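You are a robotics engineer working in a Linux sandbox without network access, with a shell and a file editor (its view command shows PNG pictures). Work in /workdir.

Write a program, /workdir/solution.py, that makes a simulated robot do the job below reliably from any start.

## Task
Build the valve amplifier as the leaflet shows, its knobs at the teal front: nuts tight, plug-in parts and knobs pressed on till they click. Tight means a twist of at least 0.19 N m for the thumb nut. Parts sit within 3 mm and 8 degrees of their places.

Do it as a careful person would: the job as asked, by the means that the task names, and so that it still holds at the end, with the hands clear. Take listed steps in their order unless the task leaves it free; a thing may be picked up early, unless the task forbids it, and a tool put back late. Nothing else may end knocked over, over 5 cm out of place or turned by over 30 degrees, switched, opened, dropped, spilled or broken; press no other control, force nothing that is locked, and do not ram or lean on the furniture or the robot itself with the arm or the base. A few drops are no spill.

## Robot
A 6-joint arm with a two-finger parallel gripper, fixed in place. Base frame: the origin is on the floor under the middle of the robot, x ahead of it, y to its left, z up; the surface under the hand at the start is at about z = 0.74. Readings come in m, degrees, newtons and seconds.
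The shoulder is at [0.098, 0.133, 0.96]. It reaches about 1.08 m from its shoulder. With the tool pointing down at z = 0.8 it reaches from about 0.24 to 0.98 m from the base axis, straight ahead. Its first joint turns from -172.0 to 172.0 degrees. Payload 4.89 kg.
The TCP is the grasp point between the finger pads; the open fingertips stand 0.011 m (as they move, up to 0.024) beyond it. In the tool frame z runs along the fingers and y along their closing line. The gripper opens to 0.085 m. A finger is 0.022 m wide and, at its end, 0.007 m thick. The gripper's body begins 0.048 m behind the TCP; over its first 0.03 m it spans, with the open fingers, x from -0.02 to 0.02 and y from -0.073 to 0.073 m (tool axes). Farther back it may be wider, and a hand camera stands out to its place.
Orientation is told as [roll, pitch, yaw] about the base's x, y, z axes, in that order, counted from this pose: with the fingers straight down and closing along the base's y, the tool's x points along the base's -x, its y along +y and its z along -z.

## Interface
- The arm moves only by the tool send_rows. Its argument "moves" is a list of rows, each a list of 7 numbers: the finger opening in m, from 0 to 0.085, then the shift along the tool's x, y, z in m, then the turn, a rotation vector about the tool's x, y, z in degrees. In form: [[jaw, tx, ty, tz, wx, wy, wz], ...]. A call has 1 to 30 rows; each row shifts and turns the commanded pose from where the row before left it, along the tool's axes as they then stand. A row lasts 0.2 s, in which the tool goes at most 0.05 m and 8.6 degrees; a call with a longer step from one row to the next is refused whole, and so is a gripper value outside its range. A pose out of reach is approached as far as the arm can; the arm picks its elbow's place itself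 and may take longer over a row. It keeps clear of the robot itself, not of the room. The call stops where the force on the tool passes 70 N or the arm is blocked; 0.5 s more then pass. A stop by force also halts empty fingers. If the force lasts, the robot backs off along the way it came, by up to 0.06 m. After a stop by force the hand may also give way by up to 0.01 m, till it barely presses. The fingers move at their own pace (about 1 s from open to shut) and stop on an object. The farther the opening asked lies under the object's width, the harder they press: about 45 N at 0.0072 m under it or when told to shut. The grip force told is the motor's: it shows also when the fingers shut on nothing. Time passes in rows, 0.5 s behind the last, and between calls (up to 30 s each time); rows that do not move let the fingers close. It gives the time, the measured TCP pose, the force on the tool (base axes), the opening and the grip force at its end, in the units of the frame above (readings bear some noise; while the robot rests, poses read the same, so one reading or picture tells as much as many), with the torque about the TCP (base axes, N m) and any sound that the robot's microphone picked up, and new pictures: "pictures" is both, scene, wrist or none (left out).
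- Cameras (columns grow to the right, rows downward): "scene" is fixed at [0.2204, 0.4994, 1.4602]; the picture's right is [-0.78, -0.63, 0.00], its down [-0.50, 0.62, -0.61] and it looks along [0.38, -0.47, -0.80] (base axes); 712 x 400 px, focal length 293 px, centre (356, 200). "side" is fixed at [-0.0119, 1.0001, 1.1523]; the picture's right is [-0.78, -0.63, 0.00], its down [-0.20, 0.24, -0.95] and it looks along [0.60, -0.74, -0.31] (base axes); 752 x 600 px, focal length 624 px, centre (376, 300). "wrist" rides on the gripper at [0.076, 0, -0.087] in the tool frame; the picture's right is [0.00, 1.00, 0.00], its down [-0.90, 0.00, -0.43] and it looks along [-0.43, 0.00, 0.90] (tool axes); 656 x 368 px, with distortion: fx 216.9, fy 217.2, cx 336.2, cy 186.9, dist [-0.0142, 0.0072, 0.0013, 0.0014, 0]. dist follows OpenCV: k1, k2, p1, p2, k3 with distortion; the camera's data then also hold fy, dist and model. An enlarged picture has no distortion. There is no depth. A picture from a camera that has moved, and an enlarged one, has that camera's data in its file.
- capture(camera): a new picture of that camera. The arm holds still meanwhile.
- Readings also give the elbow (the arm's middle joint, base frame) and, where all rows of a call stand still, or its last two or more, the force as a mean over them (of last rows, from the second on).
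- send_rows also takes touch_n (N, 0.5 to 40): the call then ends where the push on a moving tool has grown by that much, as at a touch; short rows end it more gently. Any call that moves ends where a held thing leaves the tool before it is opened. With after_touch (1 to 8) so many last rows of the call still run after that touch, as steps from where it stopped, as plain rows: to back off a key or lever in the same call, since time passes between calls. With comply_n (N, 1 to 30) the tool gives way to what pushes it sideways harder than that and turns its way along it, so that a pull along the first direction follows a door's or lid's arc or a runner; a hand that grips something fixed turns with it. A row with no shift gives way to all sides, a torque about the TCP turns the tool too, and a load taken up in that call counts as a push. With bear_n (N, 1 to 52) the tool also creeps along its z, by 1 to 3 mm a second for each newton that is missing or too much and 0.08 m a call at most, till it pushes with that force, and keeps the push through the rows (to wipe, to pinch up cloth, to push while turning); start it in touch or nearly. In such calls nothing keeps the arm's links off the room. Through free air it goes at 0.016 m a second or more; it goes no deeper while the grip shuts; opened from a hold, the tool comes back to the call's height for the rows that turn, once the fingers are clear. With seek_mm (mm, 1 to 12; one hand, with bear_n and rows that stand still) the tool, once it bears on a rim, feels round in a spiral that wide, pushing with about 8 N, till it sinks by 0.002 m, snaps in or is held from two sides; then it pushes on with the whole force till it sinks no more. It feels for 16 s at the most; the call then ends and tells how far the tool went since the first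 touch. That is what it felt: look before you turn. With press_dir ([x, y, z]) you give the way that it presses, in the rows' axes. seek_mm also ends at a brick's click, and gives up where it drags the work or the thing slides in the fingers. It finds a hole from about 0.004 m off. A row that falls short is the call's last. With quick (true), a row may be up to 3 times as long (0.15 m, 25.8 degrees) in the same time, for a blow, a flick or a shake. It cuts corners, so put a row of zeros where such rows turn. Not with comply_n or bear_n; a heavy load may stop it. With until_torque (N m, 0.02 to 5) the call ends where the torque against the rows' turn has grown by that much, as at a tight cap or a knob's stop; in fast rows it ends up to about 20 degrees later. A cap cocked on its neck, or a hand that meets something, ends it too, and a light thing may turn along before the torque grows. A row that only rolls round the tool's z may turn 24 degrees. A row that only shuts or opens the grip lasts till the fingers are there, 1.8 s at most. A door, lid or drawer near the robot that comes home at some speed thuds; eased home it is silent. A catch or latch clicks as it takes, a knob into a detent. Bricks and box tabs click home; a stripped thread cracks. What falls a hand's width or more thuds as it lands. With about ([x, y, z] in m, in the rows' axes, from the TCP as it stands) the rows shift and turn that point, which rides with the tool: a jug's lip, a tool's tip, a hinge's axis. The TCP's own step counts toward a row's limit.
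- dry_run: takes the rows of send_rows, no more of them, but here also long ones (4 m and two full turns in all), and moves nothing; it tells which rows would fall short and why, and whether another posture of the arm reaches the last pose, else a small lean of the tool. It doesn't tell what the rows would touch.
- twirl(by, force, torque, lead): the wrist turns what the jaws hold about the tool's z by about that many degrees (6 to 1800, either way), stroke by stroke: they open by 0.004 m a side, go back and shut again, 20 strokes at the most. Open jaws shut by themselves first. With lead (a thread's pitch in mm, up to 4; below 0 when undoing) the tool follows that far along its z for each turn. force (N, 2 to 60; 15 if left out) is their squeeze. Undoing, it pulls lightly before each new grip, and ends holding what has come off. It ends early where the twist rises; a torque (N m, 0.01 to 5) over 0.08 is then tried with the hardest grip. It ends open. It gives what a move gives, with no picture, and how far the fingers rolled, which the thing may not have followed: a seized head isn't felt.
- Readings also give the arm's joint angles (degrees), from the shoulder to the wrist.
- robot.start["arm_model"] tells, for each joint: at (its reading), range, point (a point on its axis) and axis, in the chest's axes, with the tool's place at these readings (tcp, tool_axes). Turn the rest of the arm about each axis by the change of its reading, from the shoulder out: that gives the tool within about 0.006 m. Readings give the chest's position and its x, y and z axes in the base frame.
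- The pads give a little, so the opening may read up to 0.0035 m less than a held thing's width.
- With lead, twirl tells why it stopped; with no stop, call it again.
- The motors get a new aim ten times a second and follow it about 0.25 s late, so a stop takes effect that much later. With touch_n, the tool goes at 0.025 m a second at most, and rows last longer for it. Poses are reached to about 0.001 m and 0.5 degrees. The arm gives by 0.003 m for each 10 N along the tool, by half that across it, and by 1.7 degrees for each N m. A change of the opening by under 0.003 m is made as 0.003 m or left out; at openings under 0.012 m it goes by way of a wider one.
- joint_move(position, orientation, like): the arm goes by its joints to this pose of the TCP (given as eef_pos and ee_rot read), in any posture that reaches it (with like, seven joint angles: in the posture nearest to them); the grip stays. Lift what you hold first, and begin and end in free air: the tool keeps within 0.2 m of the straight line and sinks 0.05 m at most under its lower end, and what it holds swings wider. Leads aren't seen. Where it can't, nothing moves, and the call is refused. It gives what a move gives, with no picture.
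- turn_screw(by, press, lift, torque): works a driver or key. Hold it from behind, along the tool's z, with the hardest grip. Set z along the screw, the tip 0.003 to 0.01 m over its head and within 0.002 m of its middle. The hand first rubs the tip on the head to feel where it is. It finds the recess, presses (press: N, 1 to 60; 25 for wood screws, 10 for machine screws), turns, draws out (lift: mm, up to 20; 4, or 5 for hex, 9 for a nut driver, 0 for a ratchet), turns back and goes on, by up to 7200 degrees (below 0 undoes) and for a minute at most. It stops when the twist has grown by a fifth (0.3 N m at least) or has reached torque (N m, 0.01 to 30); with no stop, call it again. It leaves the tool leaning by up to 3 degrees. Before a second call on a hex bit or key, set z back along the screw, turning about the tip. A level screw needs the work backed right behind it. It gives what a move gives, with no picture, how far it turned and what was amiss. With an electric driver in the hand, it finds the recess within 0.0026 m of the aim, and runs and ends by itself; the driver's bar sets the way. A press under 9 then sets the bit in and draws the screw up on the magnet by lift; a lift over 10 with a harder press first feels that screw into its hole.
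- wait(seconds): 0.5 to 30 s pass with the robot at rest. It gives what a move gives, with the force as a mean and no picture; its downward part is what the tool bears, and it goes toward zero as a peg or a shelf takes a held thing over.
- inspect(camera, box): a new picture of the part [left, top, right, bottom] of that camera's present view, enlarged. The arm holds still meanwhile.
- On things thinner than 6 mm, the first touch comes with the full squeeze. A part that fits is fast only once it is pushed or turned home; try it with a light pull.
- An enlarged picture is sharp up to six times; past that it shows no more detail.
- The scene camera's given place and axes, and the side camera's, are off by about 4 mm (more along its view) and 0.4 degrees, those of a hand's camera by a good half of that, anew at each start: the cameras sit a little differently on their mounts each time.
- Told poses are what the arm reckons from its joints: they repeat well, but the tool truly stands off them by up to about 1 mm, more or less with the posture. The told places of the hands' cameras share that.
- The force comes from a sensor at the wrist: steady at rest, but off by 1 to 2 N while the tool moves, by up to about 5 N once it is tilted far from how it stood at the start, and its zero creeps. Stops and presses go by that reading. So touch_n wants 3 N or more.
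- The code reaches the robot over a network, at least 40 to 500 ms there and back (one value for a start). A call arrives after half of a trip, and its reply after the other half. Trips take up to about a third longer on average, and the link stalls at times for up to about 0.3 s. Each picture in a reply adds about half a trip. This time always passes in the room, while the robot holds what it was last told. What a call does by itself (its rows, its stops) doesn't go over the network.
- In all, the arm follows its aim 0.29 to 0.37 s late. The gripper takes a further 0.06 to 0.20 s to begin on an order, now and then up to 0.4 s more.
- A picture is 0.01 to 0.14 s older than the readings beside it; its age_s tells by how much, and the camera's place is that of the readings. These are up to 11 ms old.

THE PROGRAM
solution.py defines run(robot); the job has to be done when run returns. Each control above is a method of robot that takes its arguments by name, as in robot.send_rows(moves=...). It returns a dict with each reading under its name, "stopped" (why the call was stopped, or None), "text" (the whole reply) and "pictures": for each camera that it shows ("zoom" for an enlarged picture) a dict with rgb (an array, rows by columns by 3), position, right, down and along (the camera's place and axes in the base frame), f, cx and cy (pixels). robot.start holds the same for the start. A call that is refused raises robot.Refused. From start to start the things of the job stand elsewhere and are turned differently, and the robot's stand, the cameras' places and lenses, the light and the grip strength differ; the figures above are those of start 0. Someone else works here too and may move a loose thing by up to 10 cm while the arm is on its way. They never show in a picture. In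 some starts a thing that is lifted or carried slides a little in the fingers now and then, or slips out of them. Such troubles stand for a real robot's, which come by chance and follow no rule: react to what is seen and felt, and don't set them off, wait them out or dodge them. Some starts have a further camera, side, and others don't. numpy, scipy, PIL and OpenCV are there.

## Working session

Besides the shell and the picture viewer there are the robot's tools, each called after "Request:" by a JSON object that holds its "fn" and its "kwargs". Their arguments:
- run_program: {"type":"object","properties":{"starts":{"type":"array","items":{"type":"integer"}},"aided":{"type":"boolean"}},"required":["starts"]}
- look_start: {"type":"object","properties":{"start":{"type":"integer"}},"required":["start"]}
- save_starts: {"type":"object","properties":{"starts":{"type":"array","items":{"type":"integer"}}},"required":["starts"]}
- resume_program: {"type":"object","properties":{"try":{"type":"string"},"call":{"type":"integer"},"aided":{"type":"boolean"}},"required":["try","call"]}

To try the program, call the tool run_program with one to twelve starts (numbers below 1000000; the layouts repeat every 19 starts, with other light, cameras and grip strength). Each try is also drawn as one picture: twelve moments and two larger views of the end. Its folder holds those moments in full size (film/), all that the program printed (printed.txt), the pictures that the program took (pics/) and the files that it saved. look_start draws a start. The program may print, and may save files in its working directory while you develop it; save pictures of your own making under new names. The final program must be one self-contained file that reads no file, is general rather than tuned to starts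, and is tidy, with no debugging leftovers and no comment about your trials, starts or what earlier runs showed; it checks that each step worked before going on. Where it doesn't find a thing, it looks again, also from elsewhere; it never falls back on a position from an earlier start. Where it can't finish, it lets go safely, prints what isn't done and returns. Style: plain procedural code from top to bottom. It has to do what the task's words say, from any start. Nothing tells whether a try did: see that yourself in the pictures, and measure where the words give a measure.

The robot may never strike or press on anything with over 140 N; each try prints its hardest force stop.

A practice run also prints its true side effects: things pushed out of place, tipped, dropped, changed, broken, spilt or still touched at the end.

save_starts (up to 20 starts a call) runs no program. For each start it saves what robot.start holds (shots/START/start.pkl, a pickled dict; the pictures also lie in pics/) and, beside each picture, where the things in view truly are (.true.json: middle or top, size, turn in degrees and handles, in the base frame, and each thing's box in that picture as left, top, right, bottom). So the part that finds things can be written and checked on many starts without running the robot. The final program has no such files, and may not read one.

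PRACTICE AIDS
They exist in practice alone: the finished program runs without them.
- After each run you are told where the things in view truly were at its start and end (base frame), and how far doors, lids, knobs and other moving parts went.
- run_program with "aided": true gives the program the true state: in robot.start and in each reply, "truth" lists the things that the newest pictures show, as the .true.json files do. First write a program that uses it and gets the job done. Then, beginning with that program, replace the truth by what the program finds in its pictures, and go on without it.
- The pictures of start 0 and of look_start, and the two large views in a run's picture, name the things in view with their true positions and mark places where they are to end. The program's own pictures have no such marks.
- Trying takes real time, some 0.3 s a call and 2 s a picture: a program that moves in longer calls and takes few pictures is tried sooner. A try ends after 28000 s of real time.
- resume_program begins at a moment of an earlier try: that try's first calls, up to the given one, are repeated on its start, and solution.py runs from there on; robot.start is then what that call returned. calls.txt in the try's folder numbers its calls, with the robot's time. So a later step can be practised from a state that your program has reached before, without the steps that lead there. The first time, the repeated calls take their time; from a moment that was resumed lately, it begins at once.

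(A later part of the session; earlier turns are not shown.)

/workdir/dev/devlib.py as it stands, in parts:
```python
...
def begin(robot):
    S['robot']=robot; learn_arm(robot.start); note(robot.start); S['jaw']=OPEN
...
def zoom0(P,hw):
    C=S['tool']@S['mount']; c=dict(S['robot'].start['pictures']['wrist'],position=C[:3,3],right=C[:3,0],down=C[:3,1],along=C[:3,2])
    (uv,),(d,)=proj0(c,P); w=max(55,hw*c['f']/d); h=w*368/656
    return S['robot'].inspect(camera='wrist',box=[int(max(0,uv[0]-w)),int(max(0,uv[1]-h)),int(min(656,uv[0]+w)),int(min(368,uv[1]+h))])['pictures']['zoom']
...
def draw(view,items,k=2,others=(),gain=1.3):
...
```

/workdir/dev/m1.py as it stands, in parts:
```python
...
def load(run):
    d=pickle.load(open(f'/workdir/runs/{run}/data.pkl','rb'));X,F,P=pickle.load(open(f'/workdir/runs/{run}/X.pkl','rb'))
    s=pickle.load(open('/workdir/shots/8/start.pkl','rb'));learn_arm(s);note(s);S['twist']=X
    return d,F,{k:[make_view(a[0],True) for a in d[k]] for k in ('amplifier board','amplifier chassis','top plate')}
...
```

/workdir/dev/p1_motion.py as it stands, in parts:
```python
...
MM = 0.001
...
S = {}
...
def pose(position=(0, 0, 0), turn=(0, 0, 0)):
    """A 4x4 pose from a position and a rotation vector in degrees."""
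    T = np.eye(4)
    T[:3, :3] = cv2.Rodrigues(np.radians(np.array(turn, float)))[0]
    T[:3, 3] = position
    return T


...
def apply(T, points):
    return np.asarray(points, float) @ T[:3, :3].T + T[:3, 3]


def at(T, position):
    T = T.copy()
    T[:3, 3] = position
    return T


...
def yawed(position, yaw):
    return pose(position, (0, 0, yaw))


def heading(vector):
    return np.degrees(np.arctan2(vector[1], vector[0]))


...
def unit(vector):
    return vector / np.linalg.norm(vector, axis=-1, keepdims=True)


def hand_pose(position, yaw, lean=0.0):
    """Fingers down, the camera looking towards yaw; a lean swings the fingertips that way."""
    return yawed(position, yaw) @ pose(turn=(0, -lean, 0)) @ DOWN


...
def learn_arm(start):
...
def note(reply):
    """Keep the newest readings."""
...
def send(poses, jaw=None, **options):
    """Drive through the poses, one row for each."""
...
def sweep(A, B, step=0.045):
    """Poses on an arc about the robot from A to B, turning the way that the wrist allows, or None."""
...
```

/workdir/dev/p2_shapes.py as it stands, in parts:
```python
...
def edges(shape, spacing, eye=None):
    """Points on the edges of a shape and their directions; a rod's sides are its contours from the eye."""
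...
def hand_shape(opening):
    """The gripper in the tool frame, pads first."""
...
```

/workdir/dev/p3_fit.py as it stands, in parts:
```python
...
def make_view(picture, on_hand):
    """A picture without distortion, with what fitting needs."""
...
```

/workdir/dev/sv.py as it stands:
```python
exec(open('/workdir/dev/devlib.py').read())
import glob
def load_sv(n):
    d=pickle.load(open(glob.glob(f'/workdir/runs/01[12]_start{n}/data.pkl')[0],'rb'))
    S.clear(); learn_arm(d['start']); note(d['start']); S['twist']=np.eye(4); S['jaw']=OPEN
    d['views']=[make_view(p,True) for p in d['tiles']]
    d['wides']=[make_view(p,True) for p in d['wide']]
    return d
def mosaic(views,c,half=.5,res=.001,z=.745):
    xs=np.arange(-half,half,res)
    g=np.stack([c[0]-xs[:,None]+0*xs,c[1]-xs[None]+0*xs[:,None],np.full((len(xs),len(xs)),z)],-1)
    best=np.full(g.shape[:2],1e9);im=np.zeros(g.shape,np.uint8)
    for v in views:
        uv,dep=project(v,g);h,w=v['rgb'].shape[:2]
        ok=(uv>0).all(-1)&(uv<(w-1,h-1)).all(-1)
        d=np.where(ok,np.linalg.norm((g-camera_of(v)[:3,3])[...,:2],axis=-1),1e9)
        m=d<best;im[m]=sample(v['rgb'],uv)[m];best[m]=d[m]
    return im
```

View /tmp/a.png

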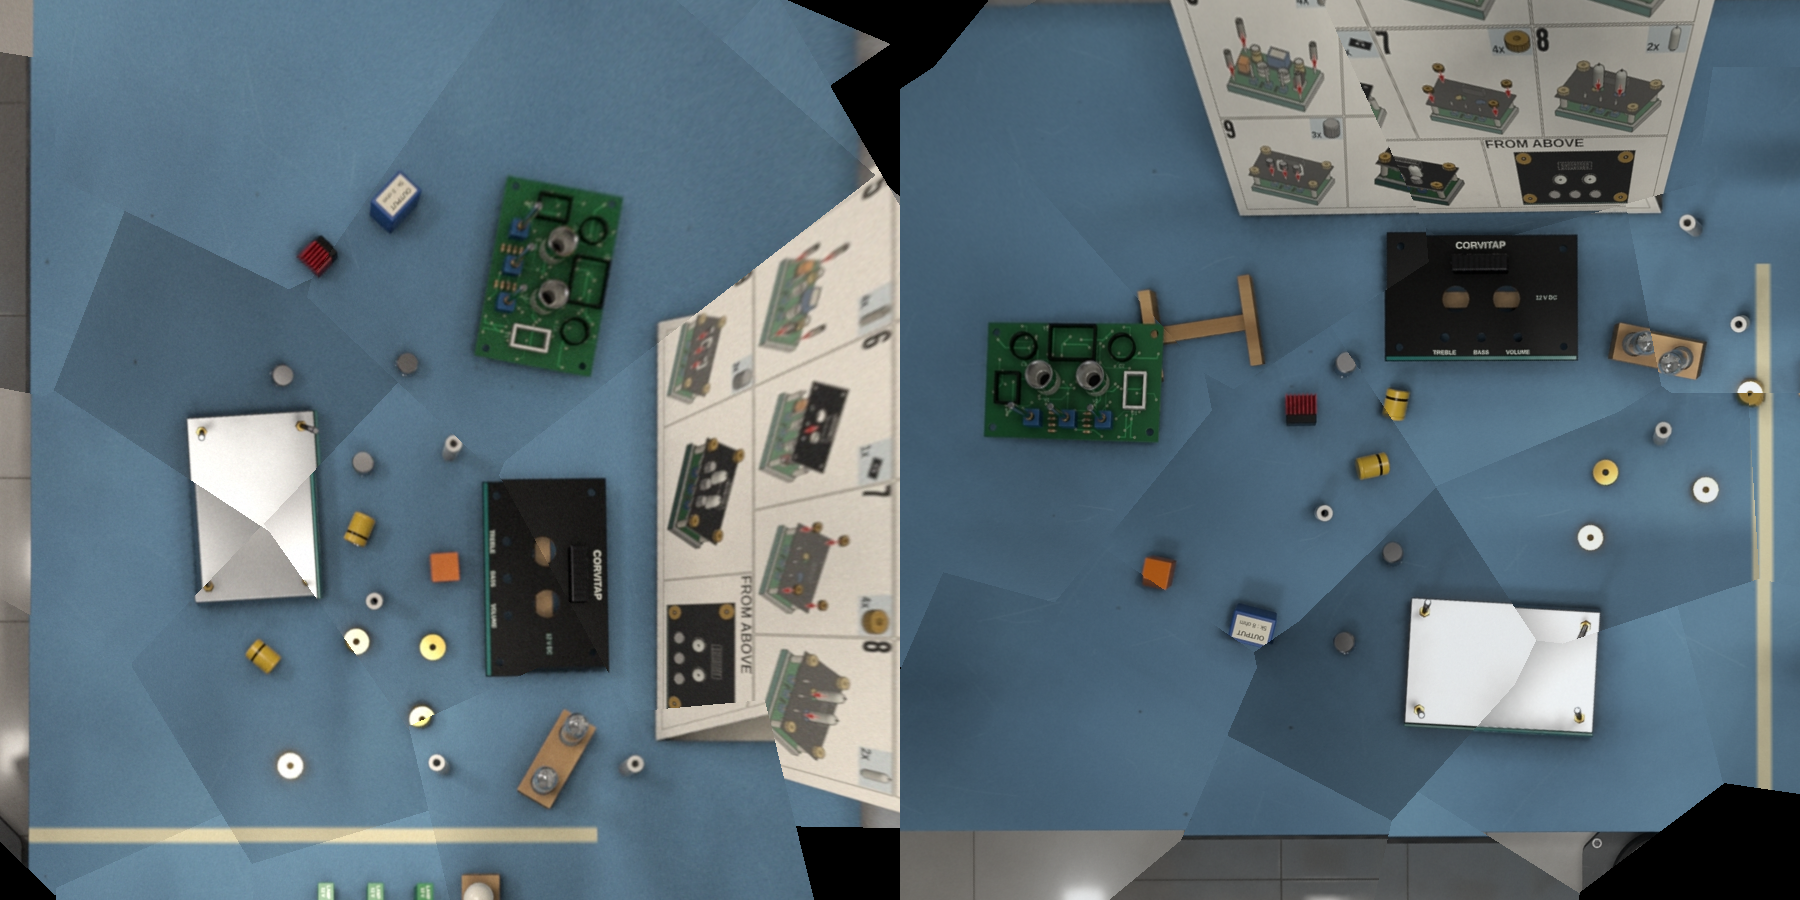

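```bash
cd /workdir; python3 - <<'E'
exec(open('/workdir/dev/sv.py').read())
ims=[]
for n in range(19):
    d=load_sv(n);c=np.mean([t['centre'] for t in d['truth'][:3]],0)
    im=mosaic(d['views'],c,.48,.0015).copy();cv2.putText(im,str(n),(5,30),0,1,(255,255,0),2);ims.append(im)
ims=[i for k,i in enumerate(ims) if k not in (1,7)]+[ims[0]*0]
for j in range(3):
    cv2.imwrite(f'/tmp/a{j}.png',np.vstack([np.hstack(ims[6*j:6*j+3]),np.hstack(ims[6*j+3:6*j+6])])[...,::-1])
E
```

```text
(no output)
```

View /tmp/a0.png

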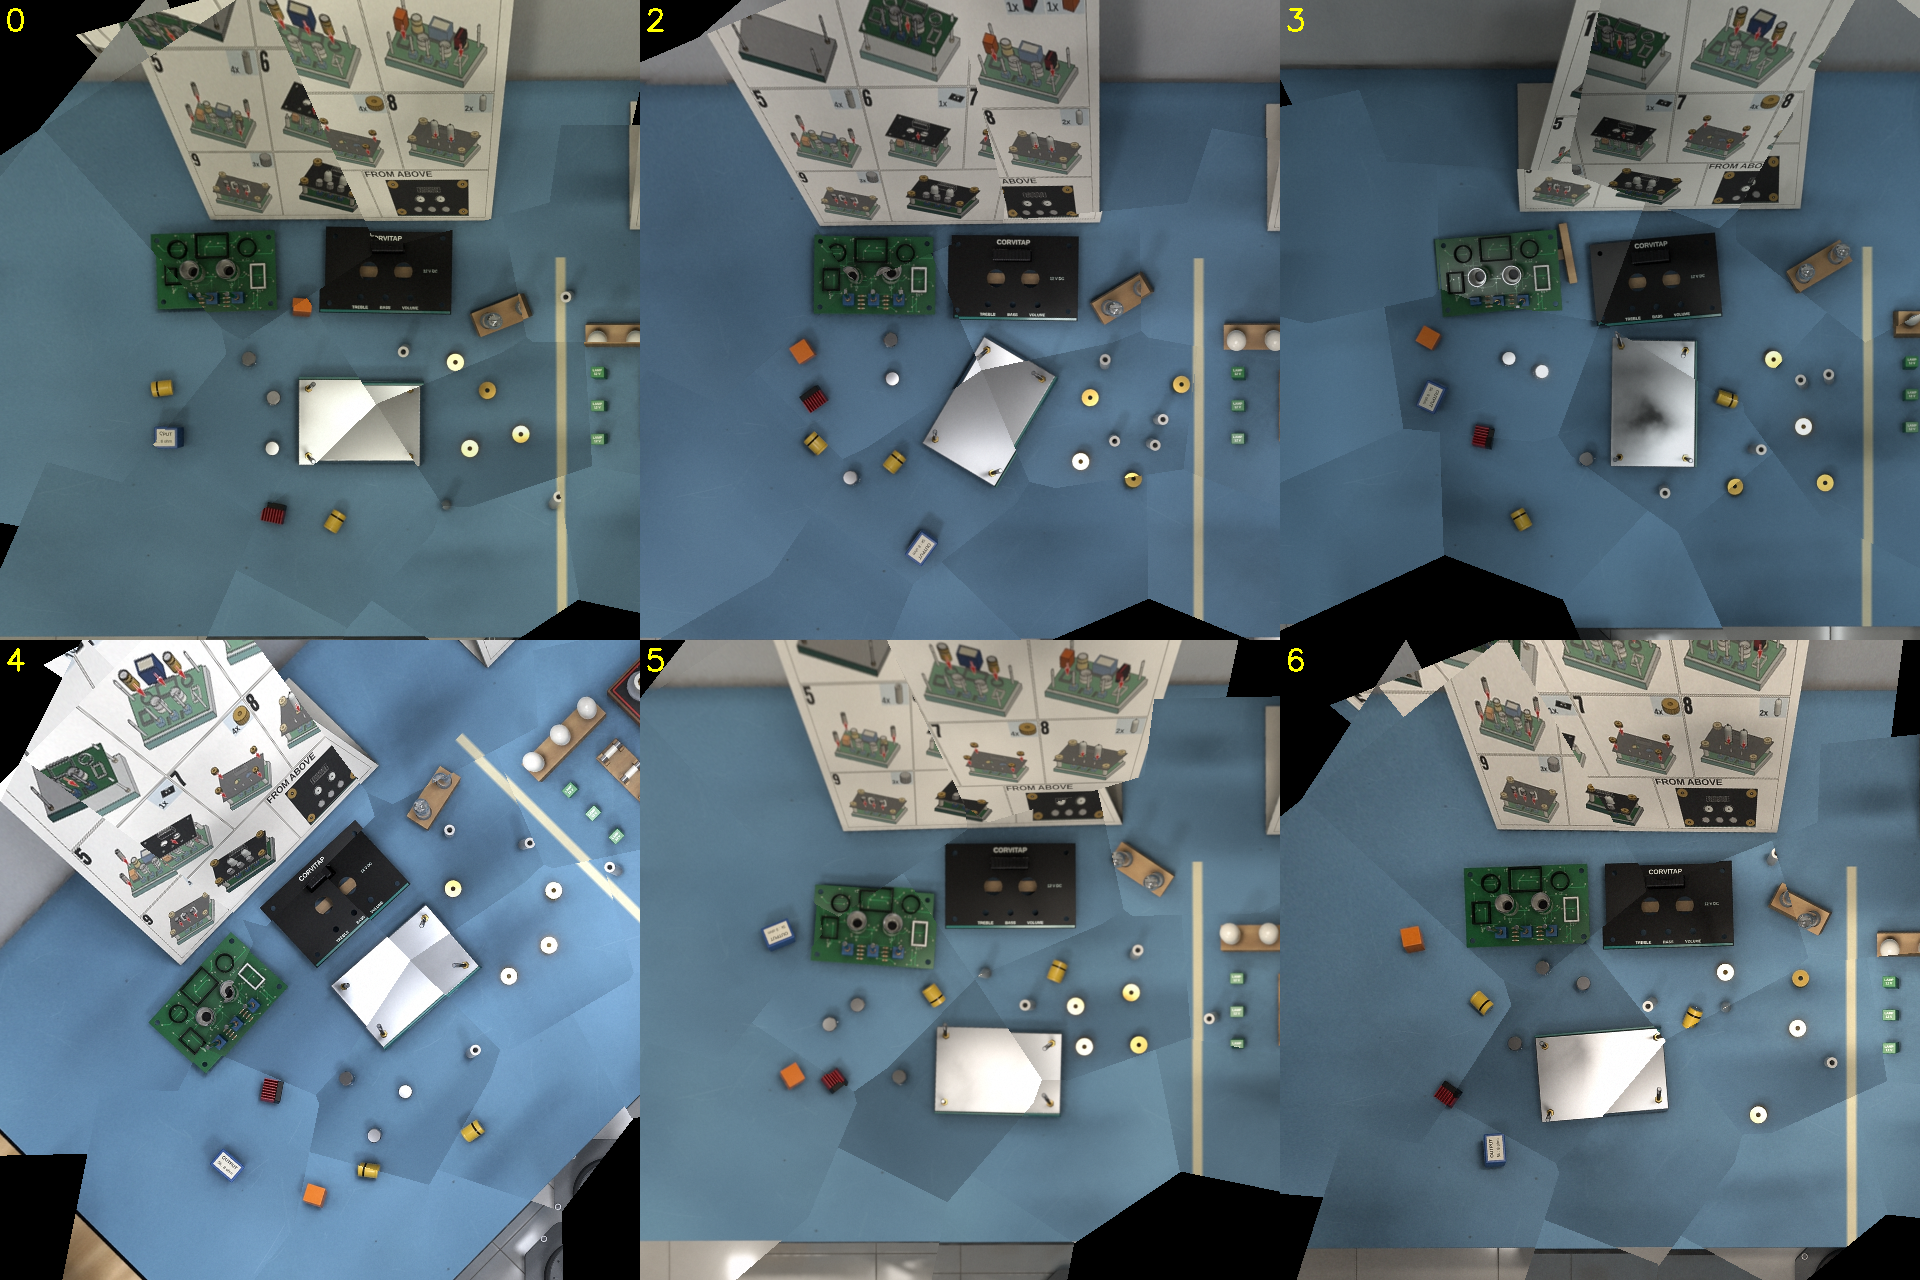

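View /tmp/a1.png

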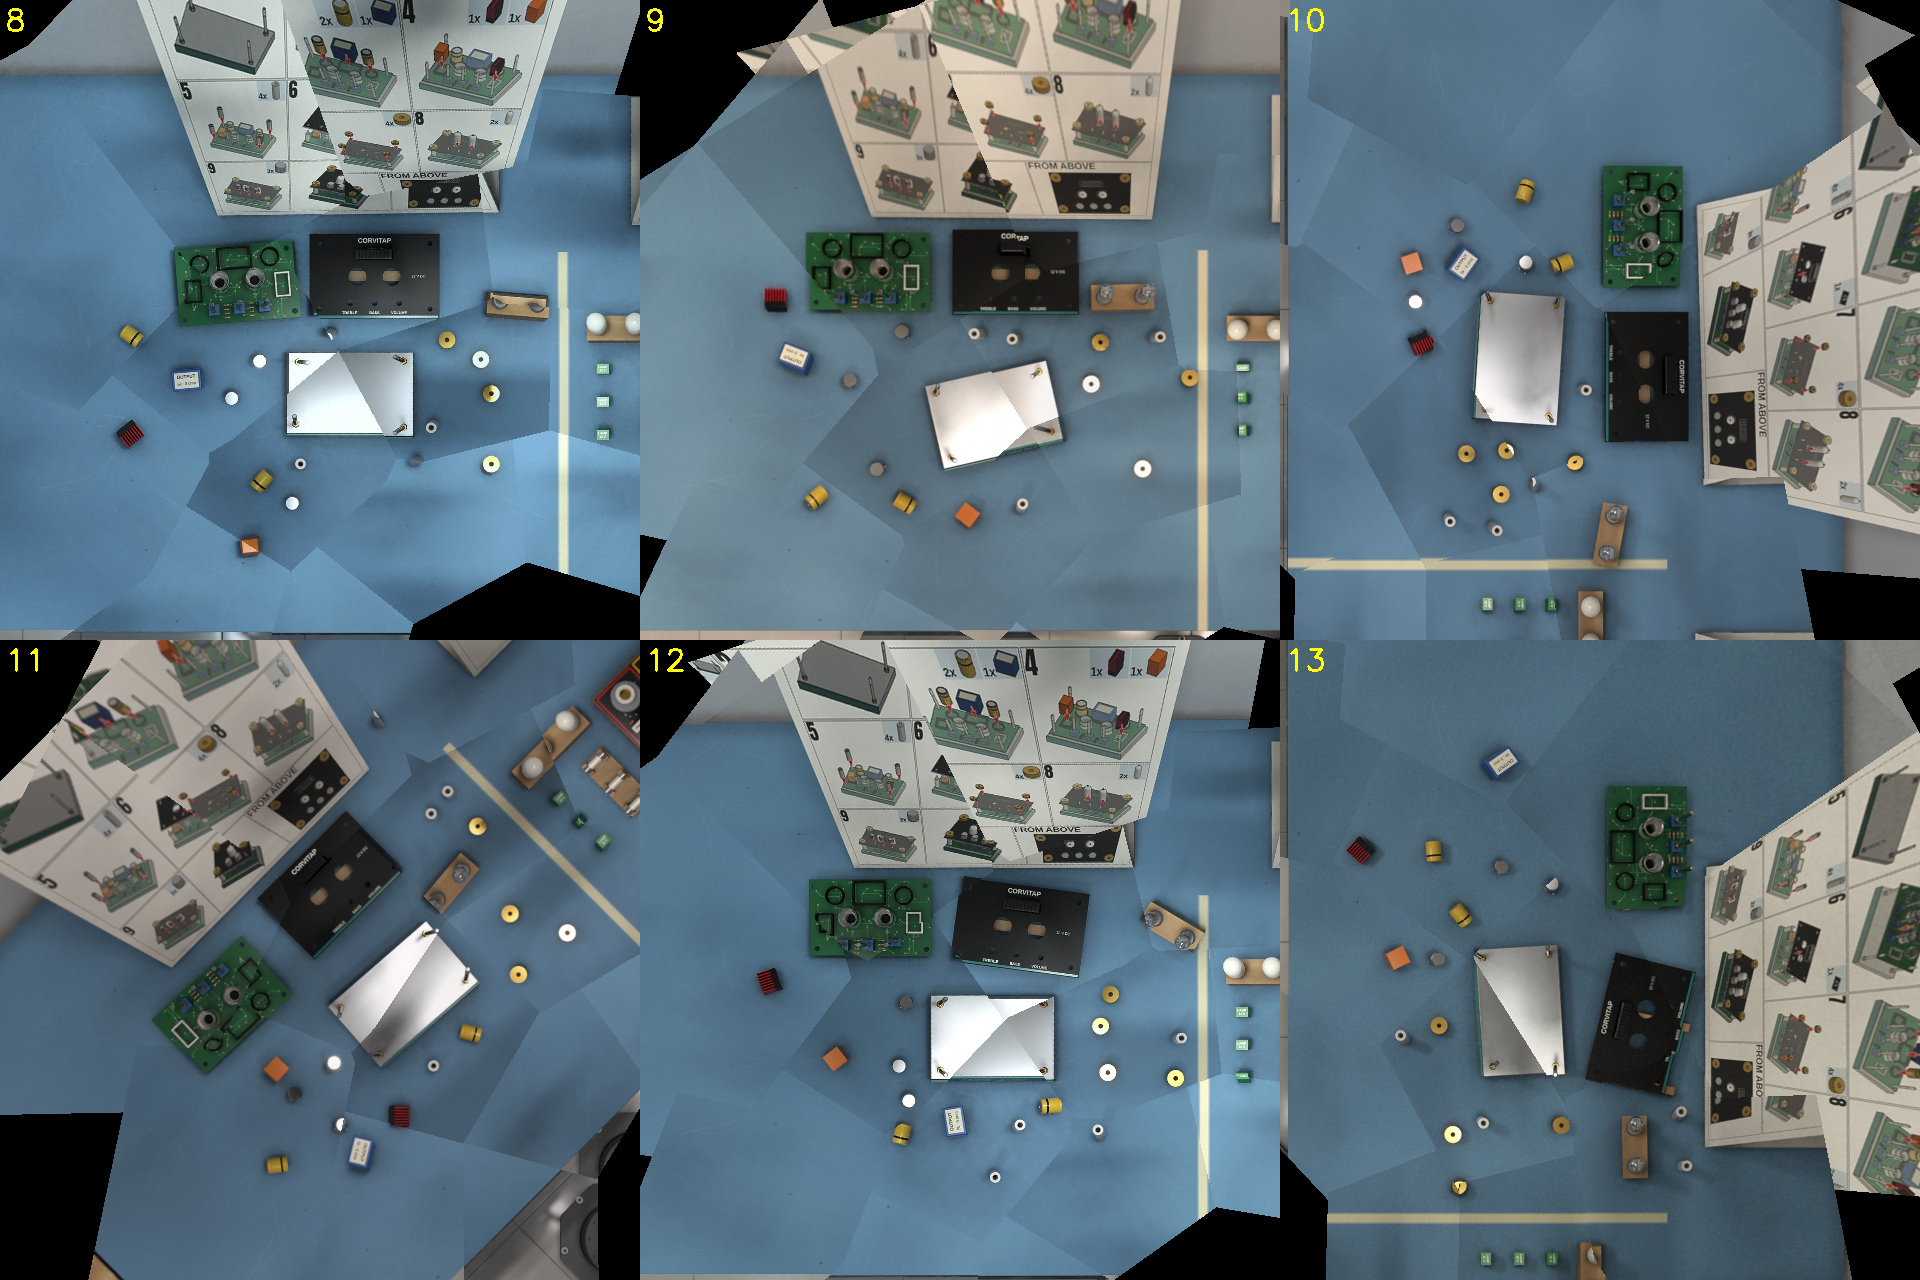

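View /tmp/a2.png

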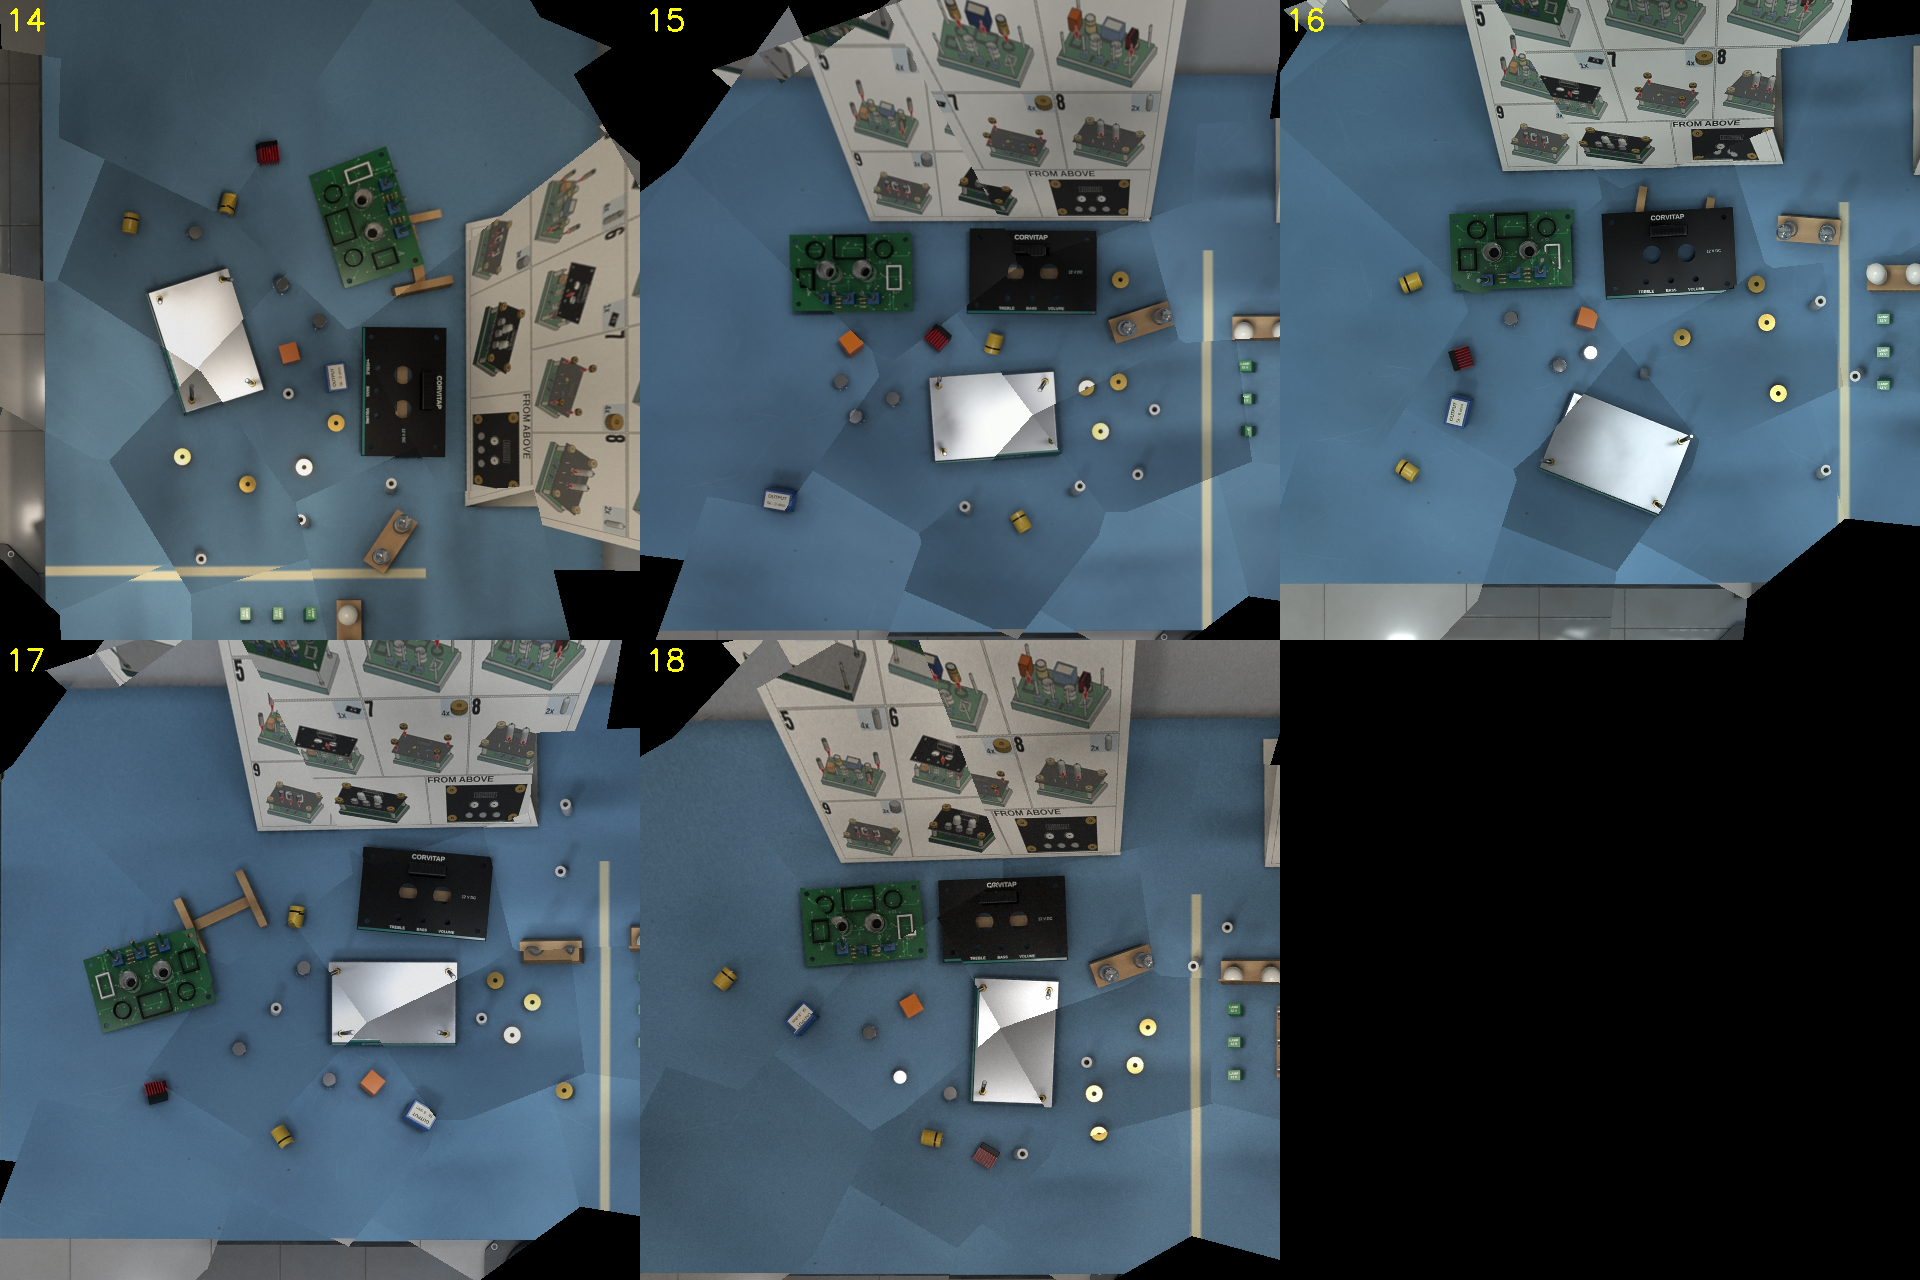

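```bash
cd /workdir; cat > solution.py <<'E'
exec(open('/workdir/dev/devlib.py').read())
def run(robot):
    begin(robot)
    tr={t['name']:t for t in robot.start['truth']}
    spots={k:(np.array(tr[n]['centre']),.032) for k,n in dict(cap='can capacitor',relay='speaker relay',reg='finned regulator',trafo='transformer',sleeve='spacer sleeve',knob='control knob').items()}
    spots['nut']=(np.array([.455,.078,.745]),.032)
    spots['valve']=(np.array([.6895,.0425,.772]),.085)
    data={'truth':robot.start['truth'],'start':robot.start}
    for k,(P,hw) in spots.items():
        data[k]=[]
        az=heading(P-S['shoulder'])
        for yaw,lean,h in ((-135,-25,.17),(-45,-25,.17),(0,15,.19),(45,-25,.17),(135,-25,.17),(160,0,.17)):
            if k=='valve': h+=.03
            T=hand_pose((0,0,0),az+yaw,lean); C=T@S['mount']
            d=unit(C[:3,2]-.1*C[:3,1])
            T=at(T,P-d*h/abs(d[2])-C[:3,3])
            w=sweep(S['aim'],T)
            if w is None: print(k,yaw,'no');continue
            r=send(w)
            if r['stopped']: print(k,yaw,r['stopped'])
            data[k].append(zoom0(P,hw))
    pickle.dump(data,open('data.pkl','wb'))
E
python3 - <<'E'
exec(open('/workdir/dev/devlib.py').read())
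st=pickle.load(open('shots/8/start.pkl','rb'));learn_arm(st)
P=np.array([.5,.3,.75])
for yaw,lean,h in ((-135,-25,.17),(0,15,.19),(160,0,.17)):
    T=hand_pose((0,0,0),yaw,lean); C=T@S['mount']
    d=unit(C[:3,2]-.1*C[:3,1])
    T=at(T,P-d*h/abs(d[2])-C[:3,3]);print(T[:3,3]-P,d,apply(T,edges(hand_shape(.085),.005)[0])[:,2].min())
E
```

```text
[-0.033 -0.033  0.059] [ 0.065  0.063 -0.996] 0.7939841997942261
[-0.036 -0.     0.125] [ 0.571  0.001 -0.821] 0.8614915917272494
[-0.014  0.005  0.082] [-0.319  0.115 -0.941] 0.8213858096371311
```

```bash
cd /workdir; sed -i 's/((-135,-25,.17),(-45,-25,.17),(0,15,.19),(45,-25,.17),(135,-25,.17),(160,0,.17))/((-140,5,.19),(-70,5,.19),(0,20,.17),(70,5,.19),(140,5,.19),(150,-25,.22))/' solution.py
```

```text
(no output)
```

Request:
{"fn": "run_program", "kwargs": {"starts": [8], "aided": true}}

```text
start 8: the program ran to its end; ended at 165 s after 95 calls; force stops 0; side effects: none; picture: runs/013_start8/film.png
truly, at the start (base frame, m): amplifier chassis middle [0.556, 0.29, 0.776], turned -90.0 degrees; amplifier board middle [0.722, 0.46, 0.78], turned -85.0 degrees; top plate middle [0.735, 0.254, 0.764], turned -90.0 degrees; spacer sleeve middle [0.649, 0.319, 0.757], turned 2.0 degrees; spacer sleeve middle [0.511, 0.167, 0.757], turned -176.0 degrees; spacer sleeve middle [0.451, 0.364, 0.757], turned -145.0 degrees; spacer sleeve middle [0.458, 0.193, 0.757], turned -23.0 degrees; transformer middle [0.58, 0.532, 0.754], turned -85.0 degrees; speaker relay middle [0.329, 0.439, 0.75], turned -174.0 degrees; finned regulator middle [0.496, 0.62, 0.748], turned -142.0 degrees; can capacitor middle [0.643, 0.616, 0.751], turned 54.0 degrees; can capacitor middle [0.427, 0.421, 0.751],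 turned -41.0 degrees; radio valve middle [0.692, 0.069, 0.779], turned -95.0 degrees; radio valve middle [0.687, 0.016, 0.779], turned -95.0 degrees; control knob middle [0.607, 0.427, 0.748], turned -88.0 degrees; control knob middle [0.552, 0.468, 0.748], turned -69.0 degrees
truly, at the end (base frame, m): amplifier chassis middle [0.556, 0.29, 0.776], turned -90.0 degrees; amplifier board middle [0.722, 0.46, 0.78], turned -85.0 degrees; top plate middle [0.735, 0.254, 0.764], turned -90.0 degrees; spacer sleeve middle [0.649, 0.319, 0.757], turned 2.0 degrees; spacer sleeve middle [0.511, 0.167, 0.757], turned -176.0 degrees; spacer sleeve middle [0.451, 0.364, 0.757], turned -145.0 degrees; spacer sleeve middle [0.458, 0.193, 0.757], turned -23.0 degrees; transformer middle [0.58, 0.532, 0.754], turned -85.0 degrees; speaker relay middle [0.329, 0.439, 0.75], turned -174.0 degrees; finned regulator middle [0.496, 0.62, 0.748], turned -142.0 degrees; can capacitor middle [0.643, 0.616, 0.751], turned 54.0 degrees; can capacitor middle [0.427, 0.421, 0.751], turned -41.0 degrees; radio valve middle [0.692, 0.069, 0.779], turned -95.0 degrees; radio valve middle [0.687, 0.016, 0.779], turned -95.0 degrees; control knob middle [0.607, 0.427, 0.748], turned -88.0 degrees; control knob middle [0.552, 0.468, 0.748], turned -69.0 degrees
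sleeve 0 no
sleeve 150 no
nut 0 no
nut 150 no
```

```bash
cd /workdir; python3 - <<'E'
exec(open('/workdir/dev/devlib.py').read())
d=pickle.load(open('runs/013_start8/data.pkl','rb'))
rows=[]
for k in ('cap','relay','reg','trafo','sleeve','knob','nut'):
    r=[]
    for p in d[k]:
        im=p['rgb'][::-1,::-1];h,w=im.shape[:2]
        r.append(cv2.resize(im[:,w//2-h//2-40:w//2+h//2+40],(250,200),interpolation=cv2.INTER_AREA))
    while len(r)<6:r.append(r[0]*0)
    rows.append(np.hstack(r))
cv2.imwrite('/tmp/a.png',np.clip(np.vstack(rows)[...,::-1]*1.2,0,255))
cv2.imwrite('/tmp/b.png',np.vstack([np.hstack([cv2.resize(p['rgb'][::-1,::-1,::-1],(600,338)) for p in d['valve'][i:i+3]]) for i in (0,3)]))
print([p['f'] for p in d['cap']])
E
```

```text
[1290.7, 1290.7, 1290.7, 1290.7, 1290.7, 1290.7][ WARN:0@0.520] global loadsave.cpp:1063 imwrite_ Unsupported depth image for selected encoder is fallbacked to CV_8U.
```

View /tmp/a.png

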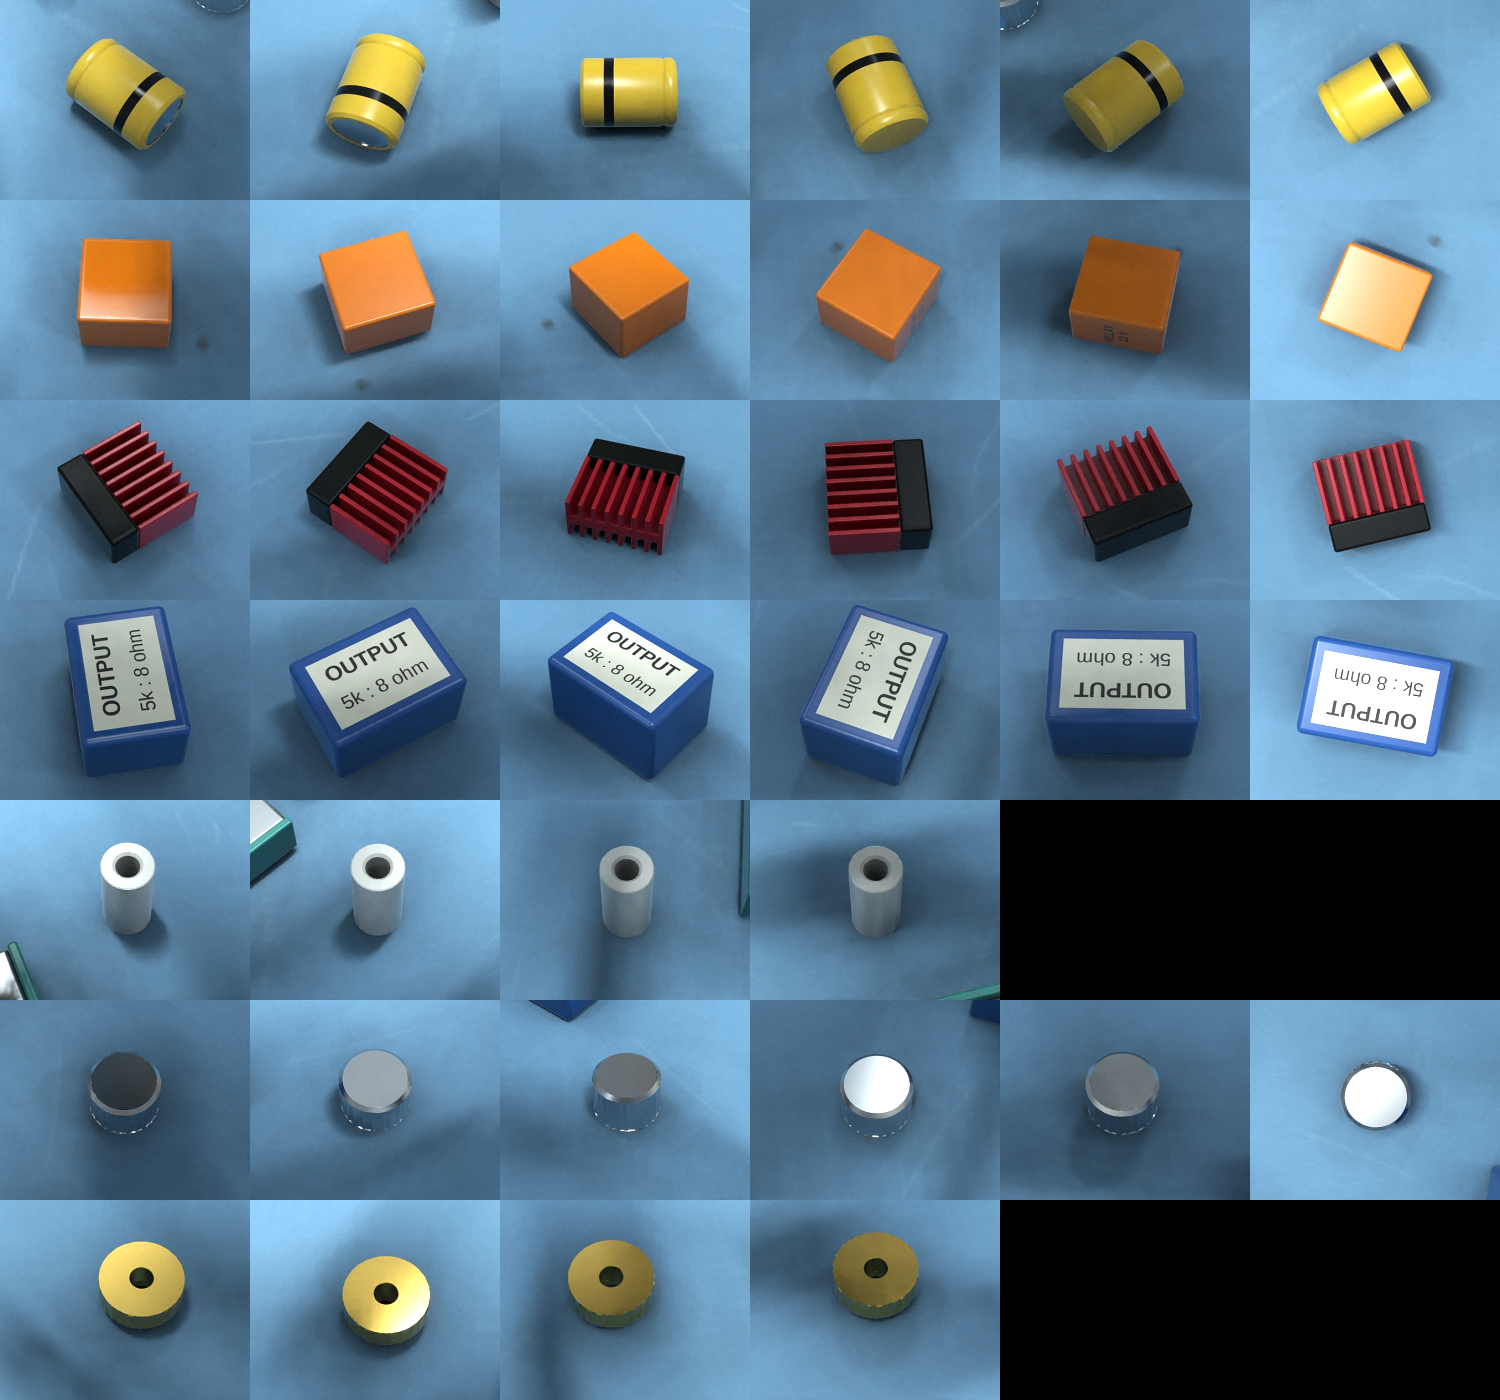

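View /tmp/b.png

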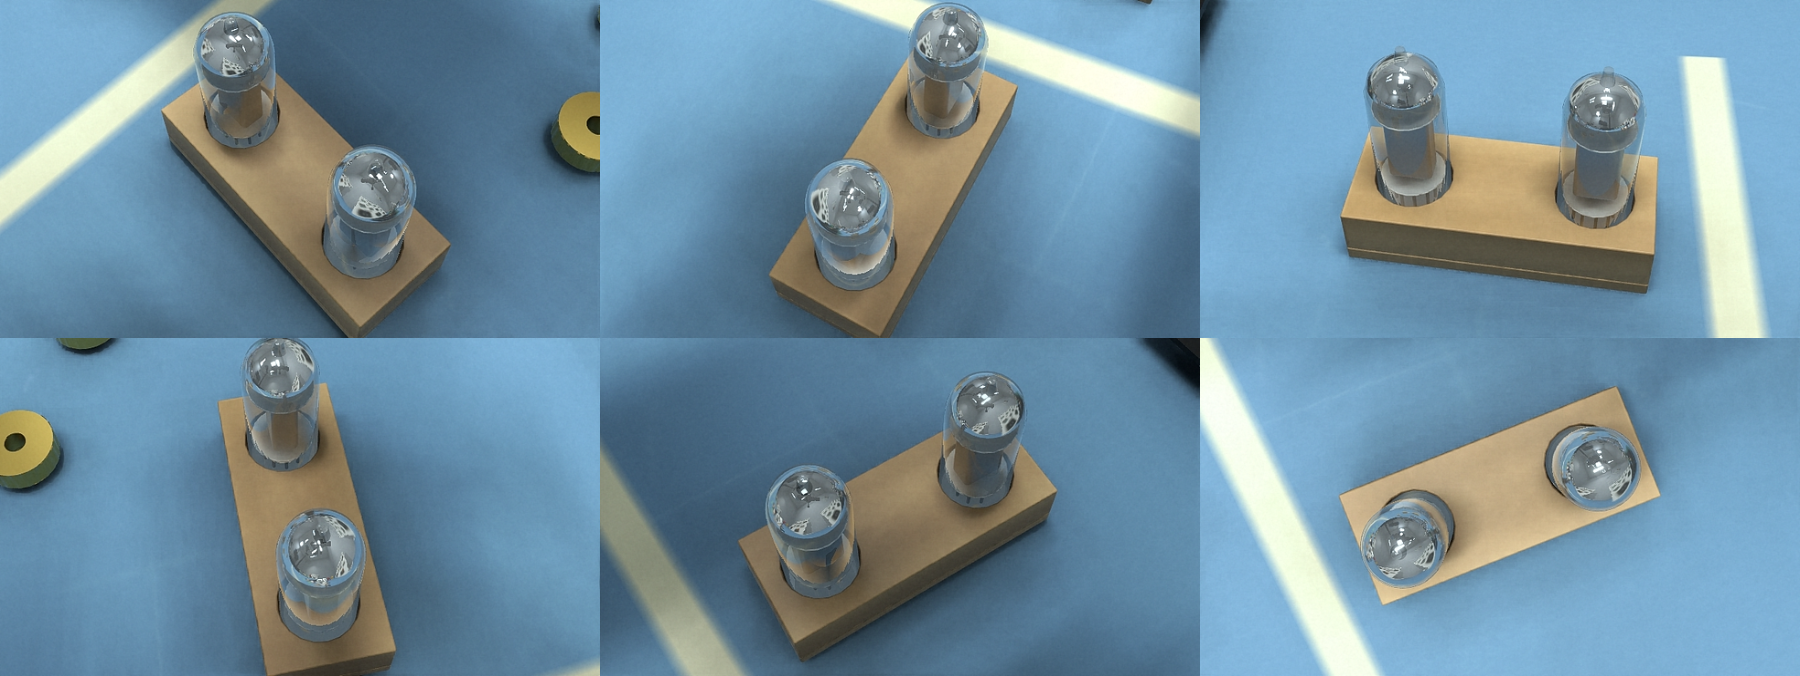

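```bash
cd /workdir; cat > dev/shp.py <<'E'
exec(open('/workdir/dev/devlib.py').read())
d=pickle.load(open('/workdir/runs/013_start8/data.pkl','rb'))
learn_arm(d['start']);note(d['start']);S['twist']=pose(np.array([.93,-.22,-1.62])*MM,(.124,.023,.487))
V={k:[make_view(p,True) for p in d[k]] for k in ('cap','relay','reg','trafo','sleeve','knob','nut','valve')}
def best(shape,Ts,views,slack=(4,4,1,0,0,8)):
    return max((fit(shape,T,views,slack) for T in Ts),key=lambda r:r[1])
def lying(c,shape,h): return [yawed(c,a)@pose(turn=(0,90,0))@pose((0,0,-h/2*MM)) for a in range(0,360,20)]
def show(k,shape,T):
    r=[]
    for v in V[k]:
        im=draw(v,[(shape,T)],k=1)[::-1,::-1];h,w=im.shape[:2]
        r.append(cv2.resize(im[:,w//2-h//2-40:w//2+h//2+40] if k!='valve' else im,(320,256) if k!='valve' else (480,270),interpolation=cv2.INTER_AREA))
    while len(r)<6:r.append(r[0]*0)
    return np.hstack(r)
E
python3 - <<'E'
exec(open('/workdir/dev/shp.py').read())
P={}
cap=np.array([rod(0,0,.3,28.7,21.6),rod(0,0,18.5,21.5,22)])
T,s=best(cap,lying((.427,.421,.751),cap,29),V['cap'],(1,4,4,8,0,0));P['cap']=cap,T,s
relay=np.array([box(0,0,.2,25.8,19.6,26.6)])
T,s=best(relay,lying((.329,.439,.75),relay,26),V['relay'],(1,4,4,8,0,0));P['relay']=relay,T,s
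reg=np.array([box(0,0,0,9,16,30),box(0,0,9,29,15,28)])
T,s=best(reg,lying((.496,.62,.748),reg,29),V['reg'],(1,4,4,8,0,0));P['reg']=reg,T,s
tra=np.array([box(0,0,.4,27.6,41.2,29.2),box(0,0,28,28,33,23)])
T,s=best(tra,[yawed((.58,.532,.74),-85)],V['trafo']);P['trafo']=tra,T,s
sl=np.array([rod(0,0,0,34,15),rod(0,0,34,34,6.6)])
T,s=best(sl,[yawed((.458,.193,.74),0)],V['sleeve'],(4,4,1,0,0,0));P['sleeve']=sl,T,s
kn=np.array([rod(0,0,0,14.5,21),rod(0,0,16,16,18.5)])
T,s=best(kn,[yawed((.552,.468,.74),0)],V['knob'],(4,4,1,0,0,0));P['knob']=kn,T,s
nu=np.array([rod(0,0,0,10,24),rod(0,0,10,10,6.6)])
T,s=best(nu,[yawed((.455,.078,.74),0)],V['nut'],(4,4,1,0,0,0));P['nut']=nu,T,s
ho=np.array([box(0,0,0,22,90,34),rod(-27,0,22,22,23.5),rod(27,0,22,22,23.5)])
T,s=best(ho,[yawed((.6895,.0425,.74),-95)],V['valve']);P['valve']=ho,T,s
for k,(sh,T,s) in P.items(): print(k,round(s,2),T[:3,3]*1000,heading(T[:3,2]) if abs(T[2,2])<.5 else heading(T[:3,0]))
pickle.dump(P,open('/tmp/P.pkl','wb'))
cv2.imwrite('/tmp/a.png',np.vstack([show(k,*P[k][:2])[:,:1280] for k in P if k!='valve']))
E
```

```text
cap 0.59 [438.121 411.704 752.049] 138.77466926998454
relay 0.61 [316.6   437.79  750.465] 6.29919569534623
reg 0.54 [507.928 628.424 748.237] -141.34213265304243
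trafo 0.51 [580.563 531.599 740.443] -85.24567096877406
sleeve 0.81 [458.035 192.504 740.401] 5.27927885800249e-11
knob 0.82 [552.937 467.838 741.324] 4.783218710705945e-11
nut 0.6 [450.938  80.051 744.022] 3.976004240235651e-12
valve 0.52 [689.496  42.317 739.953] -95.29281783547191
```

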